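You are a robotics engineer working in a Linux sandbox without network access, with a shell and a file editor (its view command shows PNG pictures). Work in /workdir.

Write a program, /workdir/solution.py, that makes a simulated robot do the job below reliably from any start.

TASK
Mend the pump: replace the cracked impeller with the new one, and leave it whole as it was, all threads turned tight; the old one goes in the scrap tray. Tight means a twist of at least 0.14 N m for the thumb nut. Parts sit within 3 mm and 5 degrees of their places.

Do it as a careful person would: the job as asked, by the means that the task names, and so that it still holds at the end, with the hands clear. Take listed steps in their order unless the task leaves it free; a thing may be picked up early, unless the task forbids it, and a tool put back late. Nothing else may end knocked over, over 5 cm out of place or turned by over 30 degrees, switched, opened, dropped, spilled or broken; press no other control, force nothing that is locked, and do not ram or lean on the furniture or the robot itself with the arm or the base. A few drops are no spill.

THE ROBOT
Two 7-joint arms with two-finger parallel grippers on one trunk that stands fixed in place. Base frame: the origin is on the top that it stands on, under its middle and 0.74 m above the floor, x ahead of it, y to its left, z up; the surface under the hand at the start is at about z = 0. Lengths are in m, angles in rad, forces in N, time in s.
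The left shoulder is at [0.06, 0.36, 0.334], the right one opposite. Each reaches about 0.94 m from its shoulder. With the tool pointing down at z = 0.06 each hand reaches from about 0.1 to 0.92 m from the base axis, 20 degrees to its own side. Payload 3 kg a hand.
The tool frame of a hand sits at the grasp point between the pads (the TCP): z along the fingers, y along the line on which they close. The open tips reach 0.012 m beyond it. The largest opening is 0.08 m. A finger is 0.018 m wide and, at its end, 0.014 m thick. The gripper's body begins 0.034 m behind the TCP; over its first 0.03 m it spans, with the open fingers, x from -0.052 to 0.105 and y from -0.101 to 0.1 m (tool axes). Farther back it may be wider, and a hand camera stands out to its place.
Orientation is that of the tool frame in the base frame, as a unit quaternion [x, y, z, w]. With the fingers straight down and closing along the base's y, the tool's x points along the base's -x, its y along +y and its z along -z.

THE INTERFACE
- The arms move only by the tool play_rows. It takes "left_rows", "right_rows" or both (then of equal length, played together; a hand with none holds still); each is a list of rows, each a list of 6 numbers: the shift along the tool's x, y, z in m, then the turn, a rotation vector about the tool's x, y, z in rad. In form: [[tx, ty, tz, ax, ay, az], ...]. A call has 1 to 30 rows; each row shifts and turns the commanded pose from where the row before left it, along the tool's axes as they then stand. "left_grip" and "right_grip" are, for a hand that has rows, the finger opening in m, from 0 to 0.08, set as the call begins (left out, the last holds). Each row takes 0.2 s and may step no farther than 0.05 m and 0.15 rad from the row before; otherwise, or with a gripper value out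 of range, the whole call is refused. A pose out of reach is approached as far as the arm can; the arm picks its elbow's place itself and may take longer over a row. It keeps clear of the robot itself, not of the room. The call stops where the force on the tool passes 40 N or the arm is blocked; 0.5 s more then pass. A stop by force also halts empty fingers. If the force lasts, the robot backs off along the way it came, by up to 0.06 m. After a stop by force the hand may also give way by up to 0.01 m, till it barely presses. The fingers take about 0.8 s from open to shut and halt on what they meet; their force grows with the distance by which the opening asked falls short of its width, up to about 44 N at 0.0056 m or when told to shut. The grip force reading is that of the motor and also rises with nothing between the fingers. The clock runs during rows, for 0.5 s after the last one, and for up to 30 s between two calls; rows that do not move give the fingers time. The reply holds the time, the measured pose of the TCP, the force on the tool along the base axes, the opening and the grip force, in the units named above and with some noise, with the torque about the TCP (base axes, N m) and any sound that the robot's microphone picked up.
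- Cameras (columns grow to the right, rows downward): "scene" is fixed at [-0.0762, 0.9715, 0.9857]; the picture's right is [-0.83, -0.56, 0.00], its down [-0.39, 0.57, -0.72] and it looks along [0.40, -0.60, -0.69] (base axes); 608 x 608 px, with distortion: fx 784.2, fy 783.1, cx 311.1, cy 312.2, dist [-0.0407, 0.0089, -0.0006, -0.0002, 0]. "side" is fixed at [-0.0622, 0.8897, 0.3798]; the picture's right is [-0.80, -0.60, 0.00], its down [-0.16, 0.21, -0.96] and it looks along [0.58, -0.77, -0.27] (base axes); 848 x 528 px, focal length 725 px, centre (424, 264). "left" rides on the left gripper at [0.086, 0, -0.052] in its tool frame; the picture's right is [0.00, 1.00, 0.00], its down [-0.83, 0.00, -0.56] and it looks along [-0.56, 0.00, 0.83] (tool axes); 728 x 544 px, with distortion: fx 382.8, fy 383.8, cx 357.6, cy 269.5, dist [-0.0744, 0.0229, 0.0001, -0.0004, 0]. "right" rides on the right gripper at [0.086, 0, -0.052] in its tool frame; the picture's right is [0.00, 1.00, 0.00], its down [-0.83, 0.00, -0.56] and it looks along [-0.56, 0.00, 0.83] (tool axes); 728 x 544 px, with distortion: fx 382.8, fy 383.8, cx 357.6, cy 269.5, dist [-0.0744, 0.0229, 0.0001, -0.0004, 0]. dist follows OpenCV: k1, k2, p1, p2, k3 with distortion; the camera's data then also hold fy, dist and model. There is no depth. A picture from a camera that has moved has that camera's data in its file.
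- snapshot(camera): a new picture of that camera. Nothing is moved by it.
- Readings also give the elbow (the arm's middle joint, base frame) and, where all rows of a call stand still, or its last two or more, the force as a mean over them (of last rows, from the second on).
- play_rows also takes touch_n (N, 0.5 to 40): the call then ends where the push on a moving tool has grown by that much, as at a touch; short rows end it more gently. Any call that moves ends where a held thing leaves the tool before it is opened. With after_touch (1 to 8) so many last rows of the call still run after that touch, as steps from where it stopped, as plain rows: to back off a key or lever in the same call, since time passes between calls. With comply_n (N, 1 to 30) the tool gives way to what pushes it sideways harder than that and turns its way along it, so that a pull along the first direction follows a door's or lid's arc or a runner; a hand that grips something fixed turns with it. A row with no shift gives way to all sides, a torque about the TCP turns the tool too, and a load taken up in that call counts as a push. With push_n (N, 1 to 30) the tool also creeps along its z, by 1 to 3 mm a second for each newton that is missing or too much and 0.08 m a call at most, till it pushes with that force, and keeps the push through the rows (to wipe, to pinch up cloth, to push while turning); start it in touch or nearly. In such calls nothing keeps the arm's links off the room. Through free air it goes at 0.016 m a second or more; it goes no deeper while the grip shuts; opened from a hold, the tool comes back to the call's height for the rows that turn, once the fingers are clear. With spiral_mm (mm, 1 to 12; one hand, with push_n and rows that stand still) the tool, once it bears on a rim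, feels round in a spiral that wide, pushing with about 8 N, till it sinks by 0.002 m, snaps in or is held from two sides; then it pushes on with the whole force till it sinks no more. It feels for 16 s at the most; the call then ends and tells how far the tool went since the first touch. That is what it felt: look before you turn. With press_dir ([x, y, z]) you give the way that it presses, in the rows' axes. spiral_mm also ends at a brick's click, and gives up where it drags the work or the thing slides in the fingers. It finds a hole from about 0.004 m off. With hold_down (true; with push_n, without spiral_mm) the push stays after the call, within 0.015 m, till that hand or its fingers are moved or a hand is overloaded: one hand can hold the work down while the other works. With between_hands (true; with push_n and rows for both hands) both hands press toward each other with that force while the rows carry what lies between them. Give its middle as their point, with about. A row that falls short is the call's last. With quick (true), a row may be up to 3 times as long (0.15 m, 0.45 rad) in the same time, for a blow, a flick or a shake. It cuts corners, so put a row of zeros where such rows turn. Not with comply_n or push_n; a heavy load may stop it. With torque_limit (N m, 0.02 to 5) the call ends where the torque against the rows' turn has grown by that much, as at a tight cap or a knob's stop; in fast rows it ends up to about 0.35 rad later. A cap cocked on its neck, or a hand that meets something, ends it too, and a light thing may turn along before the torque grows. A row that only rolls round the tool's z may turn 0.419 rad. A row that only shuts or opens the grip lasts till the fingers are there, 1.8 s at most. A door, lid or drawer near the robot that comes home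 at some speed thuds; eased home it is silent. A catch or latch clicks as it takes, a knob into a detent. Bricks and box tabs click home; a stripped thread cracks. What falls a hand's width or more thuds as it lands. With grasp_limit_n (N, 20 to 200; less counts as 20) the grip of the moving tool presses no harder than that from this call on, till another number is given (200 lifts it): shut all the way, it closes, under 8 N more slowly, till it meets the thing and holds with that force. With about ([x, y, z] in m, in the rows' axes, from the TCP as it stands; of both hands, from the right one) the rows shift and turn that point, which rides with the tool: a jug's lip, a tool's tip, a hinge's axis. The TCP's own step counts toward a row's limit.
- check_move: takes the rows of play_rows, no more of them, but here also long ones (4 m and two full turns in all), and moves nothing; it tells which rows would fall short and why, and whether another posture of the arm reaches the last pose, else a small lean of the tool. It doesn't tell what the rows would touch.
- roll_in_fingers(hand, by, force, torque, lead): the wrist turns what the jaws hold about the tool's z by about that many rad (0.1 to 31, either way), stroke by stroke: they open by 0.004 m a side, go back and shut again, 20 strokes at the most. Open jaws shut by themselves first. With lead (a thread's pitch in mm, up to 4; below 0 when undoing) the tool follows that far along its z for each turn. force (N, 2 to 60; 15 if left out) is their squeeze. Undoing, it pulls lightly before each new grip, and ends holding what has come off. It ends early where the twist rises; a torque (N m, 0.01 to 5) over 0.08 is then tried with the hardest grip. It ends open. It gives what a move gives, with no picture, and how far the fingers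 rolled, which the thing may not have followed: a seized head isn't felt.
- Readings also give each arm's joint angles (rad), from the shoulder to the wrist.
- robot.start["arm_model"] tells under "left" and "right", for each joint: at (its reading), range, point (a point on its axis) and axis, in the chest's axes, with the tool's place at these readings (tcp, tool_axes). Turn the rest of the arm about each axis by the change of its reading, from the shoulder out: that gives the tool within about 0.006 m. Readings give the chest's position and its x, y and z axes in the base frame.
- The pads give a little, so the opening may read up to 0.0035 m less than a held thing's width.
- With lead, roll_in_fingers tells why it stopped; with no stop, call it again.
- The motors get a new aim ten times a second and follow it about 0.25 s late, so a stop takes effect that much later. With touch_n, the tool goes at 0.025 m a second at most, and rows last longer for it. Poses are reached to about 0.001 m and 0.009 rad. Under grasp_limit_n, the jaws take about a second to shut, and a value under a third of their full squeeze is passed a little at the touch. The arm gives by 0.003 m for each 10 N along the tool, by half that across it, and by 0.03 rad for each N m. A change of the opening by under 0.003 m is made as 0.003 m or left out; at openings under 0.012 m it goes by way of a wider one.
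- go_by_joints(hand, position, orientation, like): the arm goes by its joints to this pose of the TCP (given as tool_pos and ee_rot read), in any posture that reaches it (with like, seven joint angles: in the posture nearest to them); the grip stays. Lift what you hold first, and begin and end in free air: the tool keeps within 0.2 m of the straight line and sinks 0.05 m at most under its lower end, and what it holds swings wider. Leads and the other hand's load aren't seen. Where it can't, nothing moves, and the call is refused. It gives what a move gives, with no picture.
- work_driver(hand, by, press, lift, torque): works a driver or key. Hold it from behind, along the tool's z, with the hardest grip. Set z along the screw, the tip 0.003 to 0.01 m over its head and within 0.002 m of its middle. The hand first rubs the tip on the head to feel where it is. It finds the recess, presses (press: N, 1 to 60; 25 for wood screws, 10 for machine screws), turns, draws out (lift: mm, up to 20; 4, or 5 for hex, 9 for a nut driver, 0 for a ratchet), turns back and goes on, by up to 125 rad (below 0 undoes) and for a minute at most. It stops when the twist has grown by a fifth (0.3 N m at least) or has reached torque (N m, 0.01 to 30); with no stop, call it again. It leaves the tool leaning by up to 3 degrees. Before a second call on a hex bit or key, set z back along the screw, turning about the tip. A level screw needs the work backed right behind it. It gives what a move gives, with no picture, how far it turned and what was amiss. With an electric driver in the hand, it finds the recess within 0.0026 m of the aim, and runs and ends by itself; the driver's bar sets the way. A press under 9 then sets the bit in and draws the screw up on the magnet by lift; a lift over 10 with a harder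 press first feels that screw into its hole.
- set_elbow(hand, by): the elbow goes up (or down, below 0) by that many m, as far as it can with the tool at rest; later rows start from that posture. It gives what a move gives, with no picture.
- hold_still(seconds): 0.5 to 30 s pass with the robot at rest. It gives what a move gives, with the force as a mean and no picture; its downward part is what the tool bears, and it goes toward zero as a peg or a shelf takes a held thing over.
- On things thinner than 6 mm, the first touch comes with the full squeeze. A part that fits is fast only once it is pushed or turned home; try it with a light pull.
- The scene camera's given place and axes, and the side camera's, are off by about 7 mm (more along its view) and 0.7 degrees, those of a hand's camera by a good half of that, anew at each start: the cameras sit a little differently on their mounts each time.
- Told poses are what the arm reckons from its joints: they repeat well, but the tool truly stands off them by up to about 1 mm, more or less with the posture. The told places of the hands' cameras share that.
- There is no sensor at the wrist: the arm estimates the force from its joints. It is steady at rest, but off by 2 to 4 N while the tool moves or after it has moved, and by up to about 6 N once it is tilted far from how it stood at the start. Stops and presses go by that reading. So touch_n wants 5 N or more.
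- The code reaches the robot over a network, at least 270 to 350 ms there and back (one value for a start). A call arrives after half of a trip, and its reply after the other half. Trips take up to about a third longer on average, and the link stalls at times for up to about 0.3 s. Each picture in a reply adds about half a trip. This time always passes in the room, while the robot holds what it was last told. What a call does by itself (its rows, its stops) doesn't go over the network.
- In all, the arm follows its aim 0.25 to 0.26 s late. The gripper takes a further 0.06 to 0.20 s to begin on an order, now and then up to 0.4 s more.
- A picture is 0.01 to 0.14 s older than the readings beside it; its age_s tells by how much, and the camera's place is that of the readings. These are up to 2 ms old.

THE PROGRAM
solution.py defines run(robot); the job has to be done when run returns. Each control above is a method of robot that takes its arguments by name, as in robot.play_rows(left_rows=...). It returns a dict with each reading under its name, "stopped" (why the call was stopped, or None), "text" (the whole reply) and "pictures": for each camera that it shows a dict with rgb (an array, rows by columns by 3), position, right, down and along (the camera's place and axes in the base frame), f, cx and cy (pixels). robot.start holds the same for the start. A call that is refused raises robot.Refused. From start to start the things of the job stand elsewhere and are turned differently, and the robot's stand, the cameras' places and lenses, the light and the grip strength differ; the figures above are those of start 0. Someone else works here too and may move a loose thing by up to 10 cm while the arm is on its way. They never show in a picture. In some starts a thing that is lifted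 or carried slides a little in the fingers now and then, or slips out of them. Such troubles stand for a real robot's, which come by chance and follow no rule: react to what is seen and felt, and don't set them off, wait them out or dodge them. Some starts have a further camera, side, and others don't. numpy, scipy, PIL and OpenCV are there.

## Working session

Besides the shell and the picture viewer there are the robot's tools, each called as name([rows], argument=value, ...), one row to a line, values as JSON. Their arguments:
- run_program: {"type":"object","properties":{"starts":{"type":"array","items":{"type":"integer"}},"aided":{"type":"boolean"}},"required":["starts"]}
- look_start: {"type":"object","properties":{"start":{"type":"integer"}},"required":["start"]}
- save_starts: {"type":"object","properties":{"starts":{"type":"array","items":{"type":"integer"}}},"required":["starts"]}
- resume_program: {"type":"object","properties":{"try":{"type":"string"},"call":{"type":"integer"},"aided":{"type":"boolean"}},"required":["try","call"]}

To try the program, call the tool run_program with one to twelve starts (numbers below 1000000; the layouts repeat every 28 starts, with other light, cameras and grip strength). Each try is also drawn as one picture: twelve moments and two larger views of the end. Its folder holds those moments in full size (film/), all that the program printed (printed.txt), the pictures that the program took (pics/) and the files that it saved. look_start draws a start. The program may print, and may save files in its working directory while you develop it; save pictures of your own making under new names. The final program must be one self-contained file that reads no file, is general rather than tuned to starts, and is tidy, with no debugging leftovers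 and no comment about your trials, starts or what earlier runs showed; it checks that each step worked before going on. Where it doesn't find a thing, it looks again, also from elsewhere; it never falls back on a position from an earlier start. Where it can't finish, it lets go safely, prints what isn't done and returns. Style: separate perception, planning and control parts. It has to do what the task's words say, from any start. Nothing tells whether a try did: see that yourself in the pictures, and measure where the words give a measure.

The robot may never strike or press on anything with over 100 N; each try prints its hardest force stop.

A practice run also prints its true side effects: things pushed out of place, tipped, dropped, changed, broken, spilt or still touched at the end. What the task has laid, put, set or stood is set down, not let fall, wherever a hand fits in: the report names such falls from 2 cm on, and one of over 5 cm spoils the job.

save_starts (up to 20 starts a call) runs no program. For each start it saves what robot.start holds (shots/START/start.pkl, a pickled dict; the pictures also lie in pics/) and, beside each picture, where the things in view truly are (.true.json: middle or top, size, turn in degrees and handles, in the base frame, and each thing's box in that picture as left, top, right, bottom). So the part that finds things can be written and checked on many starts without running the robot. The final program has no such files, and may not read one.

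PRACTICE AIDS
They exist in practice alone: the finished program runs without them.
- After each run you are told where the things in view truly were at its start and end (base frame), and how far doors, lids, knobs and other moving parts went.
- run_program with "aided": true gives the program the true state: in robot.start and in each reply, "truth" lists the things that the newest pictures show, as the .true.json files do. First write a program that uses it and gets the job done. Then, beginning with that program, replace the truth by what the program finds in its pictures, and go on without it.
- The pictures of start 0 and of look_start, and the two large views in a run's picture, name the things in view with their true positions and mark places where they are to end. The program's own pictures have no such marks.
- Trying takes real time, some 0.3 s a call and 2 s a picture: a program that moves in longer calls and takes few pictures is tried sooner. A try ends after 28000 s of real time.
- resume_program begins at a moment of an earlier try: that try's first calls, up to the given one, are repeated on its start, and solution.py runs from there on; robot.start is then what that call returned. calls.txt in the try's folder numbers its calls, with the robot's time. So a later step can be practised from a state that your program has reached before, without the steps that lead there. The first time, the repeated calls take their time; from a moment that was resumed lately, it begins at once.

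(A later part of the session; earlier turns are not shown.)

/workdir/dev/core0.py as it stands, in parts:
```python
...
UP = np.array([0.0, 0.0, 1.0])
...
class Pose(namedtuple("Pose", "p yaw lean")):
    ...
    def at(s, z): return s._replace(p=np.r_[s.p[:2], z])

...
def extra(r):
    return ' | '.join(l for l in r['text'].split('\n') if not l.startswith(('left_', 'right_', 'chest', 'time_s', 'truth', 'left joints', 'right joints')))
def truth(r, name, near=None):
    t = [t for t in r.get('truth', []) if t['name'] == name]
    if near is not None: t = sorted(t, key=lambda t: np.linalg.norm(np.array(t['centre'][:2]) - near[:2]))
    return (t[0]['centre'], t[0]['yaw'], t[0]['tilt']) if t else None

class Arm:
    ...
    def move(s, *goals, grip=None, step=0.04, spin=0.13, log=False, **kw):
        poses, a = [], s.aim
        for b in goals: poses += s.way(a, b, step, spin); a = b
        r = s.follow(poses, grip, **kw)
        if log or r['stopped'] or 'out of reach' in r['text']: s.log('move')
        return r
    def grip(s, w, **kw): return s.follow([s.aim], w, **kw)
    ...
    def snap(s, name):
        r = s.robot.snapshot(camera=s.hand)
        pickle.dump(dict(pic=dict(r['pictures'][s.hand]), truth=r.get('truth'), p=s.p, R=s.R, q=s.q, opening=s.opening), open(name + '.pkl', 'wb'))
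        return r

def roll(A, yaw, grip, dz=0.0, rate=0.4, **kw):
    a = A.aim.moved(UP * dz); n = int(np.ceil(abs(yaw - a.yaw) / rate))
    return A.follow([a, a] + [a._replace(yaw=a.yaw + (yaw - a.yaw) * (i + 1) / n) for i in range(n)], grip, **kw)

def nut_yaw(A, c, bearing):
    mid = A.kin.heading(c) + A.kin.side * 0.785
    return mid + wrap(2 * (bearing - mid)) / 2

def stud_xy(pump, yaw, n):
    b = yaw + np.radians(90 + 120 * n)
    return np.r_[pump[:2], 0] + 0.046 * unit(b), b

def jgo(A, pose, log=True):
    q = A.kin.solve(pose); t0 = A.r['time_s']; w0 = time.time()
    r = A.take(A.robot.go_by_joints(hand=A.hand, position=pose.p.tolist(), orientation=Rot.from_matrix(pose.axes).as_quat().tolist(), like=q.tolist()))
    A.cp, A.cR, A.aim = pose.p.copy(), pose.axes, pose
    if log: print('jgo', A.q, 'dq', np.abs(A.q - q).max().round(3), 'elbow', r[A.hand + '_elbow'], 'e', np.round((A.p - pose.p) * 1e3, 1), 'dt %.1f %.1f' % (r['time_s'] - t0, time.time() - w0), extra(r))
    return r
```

run_program(starts=[1,4,22], aided=true)

```text
start 1: the program ran to its end; ended at 122 s after 97 calls; force stops 0; side effects: dp nut0 is still touched; picture: runs/017_start1/film.png
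truly, at the start (base frame, m): pump jig middle [0.264, -0.053, 0.047], turned -58.0 degrees; pump housing middle [0.277, -0.055, 0.081], turned -58.0 degrees; new impeller middle [0.395, 0.238, 0.015], turned -122.0 degrees; thumb nut middle [0.303, -0.028, 0.091], turned -58.0 degrees; thumb nut middle [0.224, -0.032, 0.091], turned -58.0 degrees; thumb nut middle [0.266, -0.099, 0.091], turned -58.0 degrees; cracked impeller middle [0.264, -0.053, 0.068], turned -58.0 degrees; scrap top [0.388, -0.322, 0.004], turned -106.0 degrees; pump leaflet middle [0.621, -0.106, 0.133], turned -87.0 degrees; scrap tray middle [0.388, -0.322, 0.01], turned -106.0 degrees; spares tray middle [0.386, 0.203, 0.01], turned -122.0 degrees
truly, at the end (base frame, m): pump jig middle [0.264, -0.053, 0.047], turned -57.0 degrees; pump housing middle [0.277, -0.054, 0.081], turned -57.0 degrees; new impeller middle [0.395, 0.238, 0.015], turned -122.0 degrees; thumb nut middle [0.303, -0.028, 0.091], turned -82.0 degrees; thumb nut middle [0.223, -0.032, 0.091], turned -57.0 degrees; thumb nut middle [0.267, -0.099, 0.091], turned -57.0 degrees; cracked impeller middle [0.264, -0.053, 0.068], turned -57.0 degrees; scrap top [0.388, -0.322, 0.004], turned -106.0 degrees; spares tray middle [0.386, 0.203, 0.01], turned -122.0 degrees; scrap tray middle [0.388, -0.322, 0.01], turned -106.0 degrees; pump leaflet middle [0.621, -0.106, 0.133], turned -87.0 degrees
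grip 0.0184 41.1 -57.0 [-0.05  0.02  0.02]
undo
-52:0.06 -46:0.06 -40:0.00 -35:0.11 -29:0.08 -23:0.00 -17:-0.07 -12:-0.08 -6:-0.02 0:0.05 5:0.03 11:0.01 17:0.02 22:-0.11
tighten
17:-0.10 11:-0.04 6:-0.07 0:-0.06 -6:-0.08 -12:-0.02 -17:0.04 -23:0.00 -29:0.06 -35:0.13 -40:0.12 -46:-0.08 -52:-0.09 -58:0.09
again -58.0
-63:0.03 -69:0.06 -74:0.19 -79:0.33 -80:0.25 -81:0.35 -85:0.24 -87:0.25 -88:0.29 -88:0.35 -88:0.18 -90:0.18 -90:0.11 -90:0.25
again -90.0
-91:0.24 -96:0.20 -97:0.29 -97:0.27 -97:0.28 -97:0.30 -97:0.29 -98:0.23 -98:0.28 -98:0.28 -98:0.11 -98:0.32 -99:0.38 -99:0.35

undo -99.0
-99:-0.13 -98:-0.05 -96:-0.13 -94:-0.17 -94:-0.10 -93:-0.09 -93:-0.29 -88:-0.31 -83:-0.15 -77:-0.10 -71:-0.11 -65:0.01 -60:-0.03 -54:-0.04
lim 0.2 -54.0 -71.0 0.32 -0.02 True False
lim 0.25 -71.0 -73.0 0.04 -0.08 True False
lim 0.3 -73.0 -80.0 0.26 -0.09 True False
lim 0.35 -80.0 -82.0 0.08 -0.13 True False

start 4: the program ran to its end; ended at 152 s after 97 calls; force stops 2, the hardest at 54 N; side effects: dp leaflet is still touched; picture: runs/017_start4/film.png
truly, at the start (base frame, m): pump jig middle [0.217, 0.06, 0.047], turned -114.0 degrees; pump housing middle [0.222, 0.048, 0.081], turned -114.0 degrees; new impeller middle [0.292, 0.382, 0.015], turned -115.0 degrees; thumb nut middle [0.259, 0.041, 0.091], turned -114.0 degrees; thumb nut middle [0.212, 0.105, 0.091], turned -114.0 degrees; thumb nut middle [0.179, 0.032, 0.091], turned -114.0 degrees; cracked impeller middle [0.217, 0.06, 0.068], turned -114.0 degrees; scrap top [0.256, -0.175, 0.004], turned -97.0 degrees; pump leaflet middle [0.495, 0.064, 0.133], turned -92.0 degrees; spares tray middle [0.286, 0.346, 0.01], turned -115.0 degrees
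truly, at the end (base frame, m): pump jig middle [0.206, 0.053, 0.047], turned -116.0 degrees; pump housing middle [0.211, 0.042, 0.081], turned -116.0 degrees; new impeller middle [0.281, 0.386, 0.015], turned -123.0 degrees; thumb nut middle [0.247, 0.033, 0.091], turned -116.0 degrees; thumb nut middle [0.203, 0.099, 0.091], turned -116.0 degrees; thumb nut middle [0.168, 0.027, 0.091], turned -116.0 degrees; cracked impeller middle [0.206, 0.053, 0.068], turned -116.0 degrees; scrap top [0.248, -0.175, 0.004], turned -92.0 degrees; pump leaflet middle [0.395, 0.094, 0.162], turned -25.0 degrees; spares tray middle [0.27, 0.351, 0.01], turned -123.0 degrees; scrap tray middle [0.248, -0.175, 0.01], turned -92.0 degrees; yellow t-shirt middle [0.275, 0.614, 0.035], its own corners (two of the hem, then the upper outer ends) [[0.28, 0.694, 0.002], [0.298, 0.618, 0.001], [0.177, 0.597, 0.001], [0.348, 0.674, 0.003]], the middle of its top edge [0.222, 0.522, 0.002], 17% lying open
r move [0.4648 0.0365 0.2311] yaw 1.06 e [0. 0. 0.] F [-0.5 -0.4  4.1] M [0.4  0.51 0.27] op 0.0284 13.1 t 13.8 stops so far: 2, the hardest at 54 N | stopped in row 4 (right hand): the force on the tool passed its limit at 54 N (the readings are from after the stop); the commanded pose is now the measured one
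grip 0.0216 45.1 -114.0 [-0.64  1.99 -1.17]
undo
-114:-1.20 -114:-1.63 -114:-2.02 -114:-2.34 -114:-2.62 -114:-3.07 -114:-3.33 -114:-3.68 -114:-2.09 -114:-2.47 -114:-3.21 -114:-4.05 -114:-5.42 -116:-5.07
tighten
-116:-1.92 -116:-1.40 -116:-1.03 -116:-0.95 -116:-0.81 -116:-0.88 -116:-0.46 -116:-0.75 -116:-0.77 -116:-0.74 -116:0.62 -116:1.34 -116:1.40 -116:1.45
again -116.0
-116:-1.56 -116:-1.51 -116:-0.99 -116:-0.89 -116:-0.95 -116:-0.71 -116:-0.67 -116:-0.60 -116:-0.51 -116:-0.31 -116:1.20 -116:1.42 -116:1.61 -116:1.55
again -116.0
-116:-1.43 -116:-0.90 -116:-0.85 -116:-0.94 -116:-0.51 -116:-0.64 -116:-0.50 -116:-0.59 -116:-0.48 -116:0.11 -116:1.45 -116:1.48 -116:1.64 -116:1.58
stops so far: 2, the hardest at 54 N
undo -116.0
-116:0.73 -116:0.66 -116:0.44 -116:-0.70 -116:-1.02 -116:-1.29 -116:-1.35 -116:-1.50 -116:-1.65 -116:-2.07 -116:-2.05 -116:-2.75 -116:-3.17 -116:-4.37
lim 0.2 -116.0 -116.0 1.03 -0.04 True False
lim 0.25 -116.0 -116.0 0.96 0.2 True False
lim 0.3 -116.0 -116.0 0.79 0.08 True False
lim 0.35 -116.0 -116.0 0.71 0.21 True False

start 22: the program ran to its end; ended at 121 s after 97 calls; force stops 0; side effects: dp volute is still touched; dp nut0 is still touched; picture: runs/017_start22/film.png
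truly, at the start (base frame, m): pump jig middle [0.223, 0.05, 0.047], turned -48.0 degrees; pump housing middle [0.235, 0.05, 0.081], turned -48.0 degrees; new impeller middle [0.331, 0.315, 0.015], turned -111.0 degrees; thumb nut middle [0.257, 0.081, 0.091], turned -48.0 degrees; thumb nut middle [0.179, 0.064, 0.091], turned -48.0 degrees; thumb nut middle [0.233, 0.005, 0.091], turned -48.0 degrees; scrap top [0.346, -0.198, 0.004], turned -97.0 degrees; pump leaflet middle [0.566, 0.036, 0.133], turned -94.0 degrees; yellow t-shirt middle [0.325, 0.564, 0.035], its own corners (two of the hem, then the upper outer ends) [[0.33, 0.644, 0.002], [0.348, 0.568, 0.001], [0.227, 0.547, 0.001], [0.398, 0.624, 0.003]], the middle of its top edge [0.272, 0.472, 0.002], 17% lying open; scrap tray middle [0.346, -0.198, 0.01], turned -97.0 degrees; spares tray middle [0.328, 0.279, 0.01], turned -111.0 degrees
truly, at the end (base frame, m): pump jig middle [0.223, 0.049, 0.047], turned -48.0 degrees; pump housing middle [0.235, 0.05, 0.081], turned -48.0 degrees; new impeller middle [0.331, 0.315, 0.015], turned -111.0 degrees; thumb nut middle [0.257, 0.08, 0.091], turned -108.0 degrees; thumb nut middle [0.179, 0.064, 0.091], turned -48.0 degrees; thumb nut middle [0.232, 0.005, 0.091], turned -48.0 degrees; scrap top [0.346, -0.198, 0.004], turned -97.0 degrees; spares tray middle [0.328, 0.279, 0.01], turned -111.0 degrees; pump leaflet middle [0.566, 0.036, 0.133], turned -94.0 degrees; scrap tray middle [0.346, -0.198, 0.01], turned -97.0 degrees; yellow t-shirt middle [0.325, 0.564, 0.035], its own corners (two of the hem, then the upper outer ends) [[0.33, 0.644, 0.002], [0.348, 0.568, 0.001], [0.227, 0.547, 0.001], [0.398, 0.624, 0.003]], the middle of its top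 edge [0.272, 0.472, 0.002], 17% lying open
grip 0.0185 46.8 -48.0 [-0.01 -0.08  0.2 ]
undo
-42:0.18 -36:0.14 -31:0.13 -25:0.12 -19:0.19 -14:0.10 -8:0.24 -2:0.26 4:0.21 9:0.15 15:0.12 21:0.12 27:0.07 32:0.17
tighten
26:0.17 21:0.03 15:0.23 9:0.23 3:0.09 -2:0.24 -8:0.08 -14:0.25 -19:0.21 -25:0.19 -31:0.20 -37:0.22 -42:0.15 -48:0.24
again -48.0
-53:0.21 -59:0.18 -64:0.41 -70:0.60 -70:0.13 -72:0.27 -75:0.62 -78:0.42 -78:0.59 -79:0.29 -79:0.22 -79:0.43 -80:0.37 -80:0.16
again -80.0
-80:0.62 -80:0.54 -81:0.12 -81:0.40 -81:0.24 -81:0.52 -82:0.33 -82:0.37 -82:0.63 -82:0.28 -83:0.44 -88:0.20 -94:0.41 -99:0.25

undo -99.0
-99:-0.08 -94:-0.21 -93:0.00 -92:0.12 -92:-0.07 -92:-0.02 -92:-0.02 -91:-0.20 -91:-0.16 -91:-0.06 -90:-0.11 -86:0.06 -81:0.04 -76:0.13
lim 0.2 -76.0 -89.0 0.26 -0.15 True False
lim 0.25 -89.0 -95.0 0.12 -0.13 True False
lim 0.3 -95.0 -107.0 0.57 0.05 True False
lim 0.35 -106.0 -108.0 0.18 0.09 True False
```

```bash
cd /workdir; cat > dev/x8.py <<'E'

def run(robot):
    L, R = Arm(robot, 'left'), Arm(robot, 'right')
    c, yaw, _ = truth(robot.start, 'pump jig')
    A, B = (R, L) if c[1] > 0 else (L, R)
    B.move(B.aim.at(0.33)); jgo(B, Pose(np.array([0.42, -0.34 * B.kin.side, 0.33]), 0, 0), False)
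    A.move(A.aim.at(0.33))
    s, b = stud_xy(c, np.radians(yaw), 0); y0 = nut_yaw(A, s, b)
    jgo(A, Pose(s + UP * 0.33, y0, 0), False); jgo(A, Pose(s + UP * 0.135, y0, 0), False); A.grip(0.028); A.snap('x')
    A.move(Pose(s + UP * 0.099, y0, 0), step=0.01)
    ny = lambda: truth(A.r, 'thumb nut', s)[1] - truth(A.r, 'pump jig')[1]
    def probe(lim, d):
        roll(A, y0 - 0.4 * d, 0.028); A.grip(0.0); a = ny(); r = roll(A, y0 + 0.4 * d, None, rate=0.02, torque_limit=lim)
        print('  lim %.2f dir %d nut %d -> %d hand %d %s %s' % (lim, d, a, ny(), np.degrees(A.aim.yaw - y0 + 0.4 * d), bool(r['stopped']), 'heard' in r['text']))
    for lim in (0.14, 0.14, 0.2, 0.2, 0.26, 0.26, 0.32, 0.32, 0.4): probe(lim, -1)
    print(A.r[A.hand + '_grasp_force'])
    for k in range(9):
        roll(A, y0 + 0.8, 0.028); r = roll(A, y0 - 0.8, 0.0, rate=0.4 if k > 4 else 0.1); print('slip', ny(), A.moment[2], extra(r))
    for lim in (0.14, 0.2, 0.26, 0.32): probe(lim, 1)
    A.grip(0.028); A.move(A.aim.at(0.14))
E
cat dev/core0.py dev/x8.py > solution.py
```

```text
(no output)
```

run_program(starts=[1,22,9], aided=true)

```text
start 1: the program ran to its end; ended at 147 s after 67 calls; force stops 0; side effects: none; picture: runs/018_start1/film.png
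truly, at the start (base frame, m): pump jig middle [0.264, -0.053, 0.047], turned -58.0 degrees; pump housing middle [0.277, -0.055, 0.081], turned -58.0 degrees; new impeller middle [0.395, 0.238, 0.015], turned -122.0 degrees; thumb nut middle [0.303, -0.028, 0.091], turned -58.0 degrees; thumb nut middle [0.224, -0.032, 0.091], turned -58.0 degrees; thumb nut middle [0.266, -0.099, 0.091], turned -58.0 degrees; cracked impeller middle [0.264, -0.053, 0.068], turned -58.0 degrees; scrap top [0.388, -0.322, 0.004], turned -106.0 degrees; pump leaflet middle [0.621, -0.106, 0.133], turned -87.0 degrees; scrap tray middle [0.388, -0.322, 0.01], turned -106.0 degrees; spares tray middle [0.386, 0.203, 0.01], turned -122.0 degrees
truly, at the end (base frame, m): pump jig middle [0.265, -0.052, 0.047], turned -58.0 degrees; pump housing middle [0.277, -0.053, 0.081], turned -58.0 degrees; new impeller middle [0.395, 0.238, 0.015], turned -122.0 degrees; thumb nut middle [0.304, -0.027, 0.091], turned -99.0 degrees; thumb nut middle [0.224, -0.03, 0.091], turned -58.0 degrees; thumb nut middle [0.267, -0.098, 0.091], turned -58.0 degrees; cracked impeller middle [0.265, -0.052, 0.068], turned -58.0 degrees; scrap top [0.388, -0.322, 0.004], turned -106.0 degrees; spares tray middle [0.386, 0.203, 0.01], turned -122.0 degrees; pump leaflet middle [0.621, -0.106, 0.133], turned -87.0 degrees; scrap tray middle [0.388, -0.322, 0.01], turned -106.0 degrees
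  lim 0.14 dir -1 nut 0 -> -5 hand -4 True False
  lim 0.14 dir -1 nut -5 -> -7 hand -1 True False
  lim 0.20 dir -1 nut -7 -> -27 hand -21 True False
  lim 0.20 dir -1 nut -27 -> -27 hand 0 True False
  lim 0.26 dir -1 nut -26 -> -26 hand 0 True False
  lim 0.26 dir -1 nut -26 -> -26 hand 0 True False
  lim 0.32 dir -1 nut -26 -> -26 hand -1 True False
  lim 0.32 dir -1 nut -26 -> -25 hand 0 True False
  lim 0.40 dir -1 nut -25 -> -31 hand -27 True False
40.7
slip -33.0 0.3 
slip -34.0 0.2 
slip -35.0 0.29 
slip -37.0 0.27 
slip -38.0 0.21 
slip -39.0 0.11 
slip -39.0 0.17 
slip -40.0 -0.04 
slip -41.0 0.19 
  lim 0.14 dir 1 nut -41 -> -41 hand 1 True False
  lim 0.20 dir 1 nut -41 -> -41 hand 0 True False
  lim 0.26 dir 1 nut -41 -> -41 hand 1 True False
  lim 0.32 dir 1 nut -41 -> -41 hand 0 True False

start 22: the program ran to its end; ended at 141 s after 68 calls; force stops 0; side effects: none; picture: runs/018_start22/film.png
truly, at the start (base frame, m): pump jig middle [0.223, 0.05, 0.047], turned -48.0 degrees; pump housing middle [0.235, 0.05, 0.081], turned -48.0 degrees; new impeller middle [0.331, 0.315, 0.015], turned -111.0 degrees; thumb nut middle [0.257, 0.081, 0.091], turned -48.0 degrees; thumb nut middle [0.179, 0.064, 0.091], turned -48.0 degrees; thumb nut middle [0.233, 0.005, 0.091], turned -48.0 degrees; scrap top [0.346, -0.198, 0.004], turned -97.0 degrees; pump leaflet middle [0.566, 0.036, 0.133], turned -94.0 degrees; yellow t-shirt middle [0.325, 0.564, 0.035], its own corners (two of the hem, then the upper outer ends) [[0.33, 0.644, 0.002], [0.348, 0.568, 0.001], [0.227, 0.547, 0.001], [0.398, 0.624, 0.003]], the middle of its top edge [0.272, 0.472, 0.002], 17% lying open; scrap tray middle [0.346, -0.198, 0.01], turned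 -97.0 degrees; spares tray middle [0.328, 0.279, 0.01], turned -111.0 degrees
truly, at the end (base frame, m): pump jig middle [0.223, 0.049, 0.047], turned -48.0 degrees; pump housing middle [0.236, 0.05, 0.081], turned -48.0 degrees; new impeller middle [0.331, 0.315, 0.015], turned -111.0 degrees; thumb nut middle [0.257, 0.08, 0.091], turned -87.0 degrees; thumb nut middle [0.179, 0.064, 0.091], turned -48.0 degrees; thumb nut middle [0.233, 0.004, 0.091], turned -48.0 degrees; cracked impeller middle [0.223, 0.049, 0.068], turned -48.0 degrees; scrap top [0.346, -0.198, 0.004], turned -97.0 degrees; spares tray middle [0.328, 0.279, 0.01], turned -111.0 degrees; pump leaflet middle [0.566, 0.036, 0.133], turned -94.0 degrees; scrap tray middle [0.346, -0.198, 0.01], turned -97.0 degrees; yellow t-shirt middle [0.325, 0.564, 0.035], its own corners (two of the hem, then the upper outer ends) [[0.33, 0.644, 0.002], [0.348, 0.568, 0.001], [0.227, 0.547, 0.001], [0.398, 0.624, 0.003]], the middle of its top edge [0.272, 0.472, 0.002], 17% lying open
  lim 0.14 dir -1 nut 0 -> -6 hand -5 True False
  lim 0.14 dir -1 nut -6 -> -9 hand -3 True False
  lim 0.20 dir -1 nut -9 -> -10 hand -1 True False
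  lim 0.20 dir -1 nut -10 -> -11 hand 0 True False
  lim 0.26 dir -1 nut -11 -> -30 hand -32 True False
  lim 0.26 dir -1 nut -30 -> -30 hand 0 True False
  lim 0.32 dir -1 nut -30 -> -31 hand -3 True False
  lim 0.32 dir -1 nut -30 -> -31 hand -1 True False
  lim 0.40 dir -1 nut -30 -> -31 hand -3 True False
46.8
slip -32.0 0.28 
slip -33.0 0.26 
slip -35.0 0.21 
slip -36.0 0.32 
slip -37.0 0.17 
slip -38.0 0.53 
slip -38.0 0.29 
slip -39.0 0.25 
slip -39.0 0.36 
  lim 0.14 dir 1 nut -39 -> -39 hand 0 True False
  lim 0.20 dir 1 nut -39 -> -39 hand 0 True False
  lim 0.26 dir 1 nut -39 -> -39 hand 0 True False
  lim 0.32 dir 1 nut -39 -> -39 hand 0 True False

start 9: the program ran to its end; ended at 149 s after 67 calls; force stops 0; side effects: none; picture: runs/018_start9/film.png
truly, at the start (base frame, m): pump jig middle [0.256, -0.041, 0.047], turned -104.0 degrees; pump housing middle [0.264, -0.051, 0.081], turned -104.0 degrees; new impeller middle [0.423, 0.304, 0.015], turned -86.0 degrees; thumb nut middle [0.301, -0.053, 0.091], turned -104.0 degrees; thumb nut middle [0.244, 0.003, 0.091], turned -104.0 degrees; thumb nut middle [0.224, -0.074, 0.091], turned -104.0 degrees; scrap top [0.388, -0.297, 0.004], turned -86.0 degrees; scrap tray middle [0.388, -0.297, 0.01], turned -86.0 degrees; pump leaflet middle [0.588, -0.046, 0.133], turned -90.0 degrees; spares tray middle [0.435, 0.27, 0.01], turned -86.0 degrees
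truly, at the end (base frame, m): pump jig middle [0.257, -0.041, 0.047], turned -104.0 degrees; pump housing middle [0.264, -0.051, 0.081], turned -104.0 degrees; new impeller middle [0.423, 0.304, 0.015], turned -86.0 degrees; thumb nut middle [0.301, -0.052, 0.091], turned -143.0 degrees; thumb nut middle [0.244, 0.003, 0.091], turned -104.0 degrees; thumb nut middle [0.225, -0.074, 0.091], turned -104.0 degrees; scrap top [0.388, -0.297, 0.004], turned -86.0 degrees; pump leaflet middle [0.588, -0.046, 0.133], turned -90.0 degrees; scrap tray middle [0.388, -0.297, 0.01], turned -86.0 degrees; spares tray middle [0.435, 0.27, 0.01], turned -86.0 degrees
  lim 0.14 dir -1 nut 0 -> -12 hand -12 True False
  lim 0.14 dir -1 nut -12 -> -12 hand 0 True False
  lim 0.20 dir -1 nut -12 -> -18 hand -6 True False
  lim 0.20 dir -1 nut -18 -> -18 hand 0 True False
  lim 0.26 dir -1 nut -18 -> -19 hand -1 True False
  lim 0.26 dir -1 nut -19 -> -22 hand -4 True False
  lim 0.32 dir -1 nut -22 -> -24 hand -1 True False
  lim 0.32 dir -1 nut -24 -> -24 hand -1 True False
  lim 0.40 dir -1 nut -24 -> -29 hand -26 True False
39.9
slip -32.0 0.42 
slip -34.0 0.24 
slip -35.0 0.38 
slip -36.0 0.16 
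slip -37.0 0.22 
slip -38.0 0.28 
slip -39.0 0.13 
slip -39.0 0.24 
slip -39.0 0.05 
  lim 0.14 dir 1 nut -39 -> -39 hand 0 True False
  lim 0.20 dir 1 nut -39 -> -39 hand 0 True False
  lim 0.26 dir 1 nut -39 -> -39 hand 0 True False
  lim 0.32 dir 1 nut -39 -> -39 hand 0 True False
```

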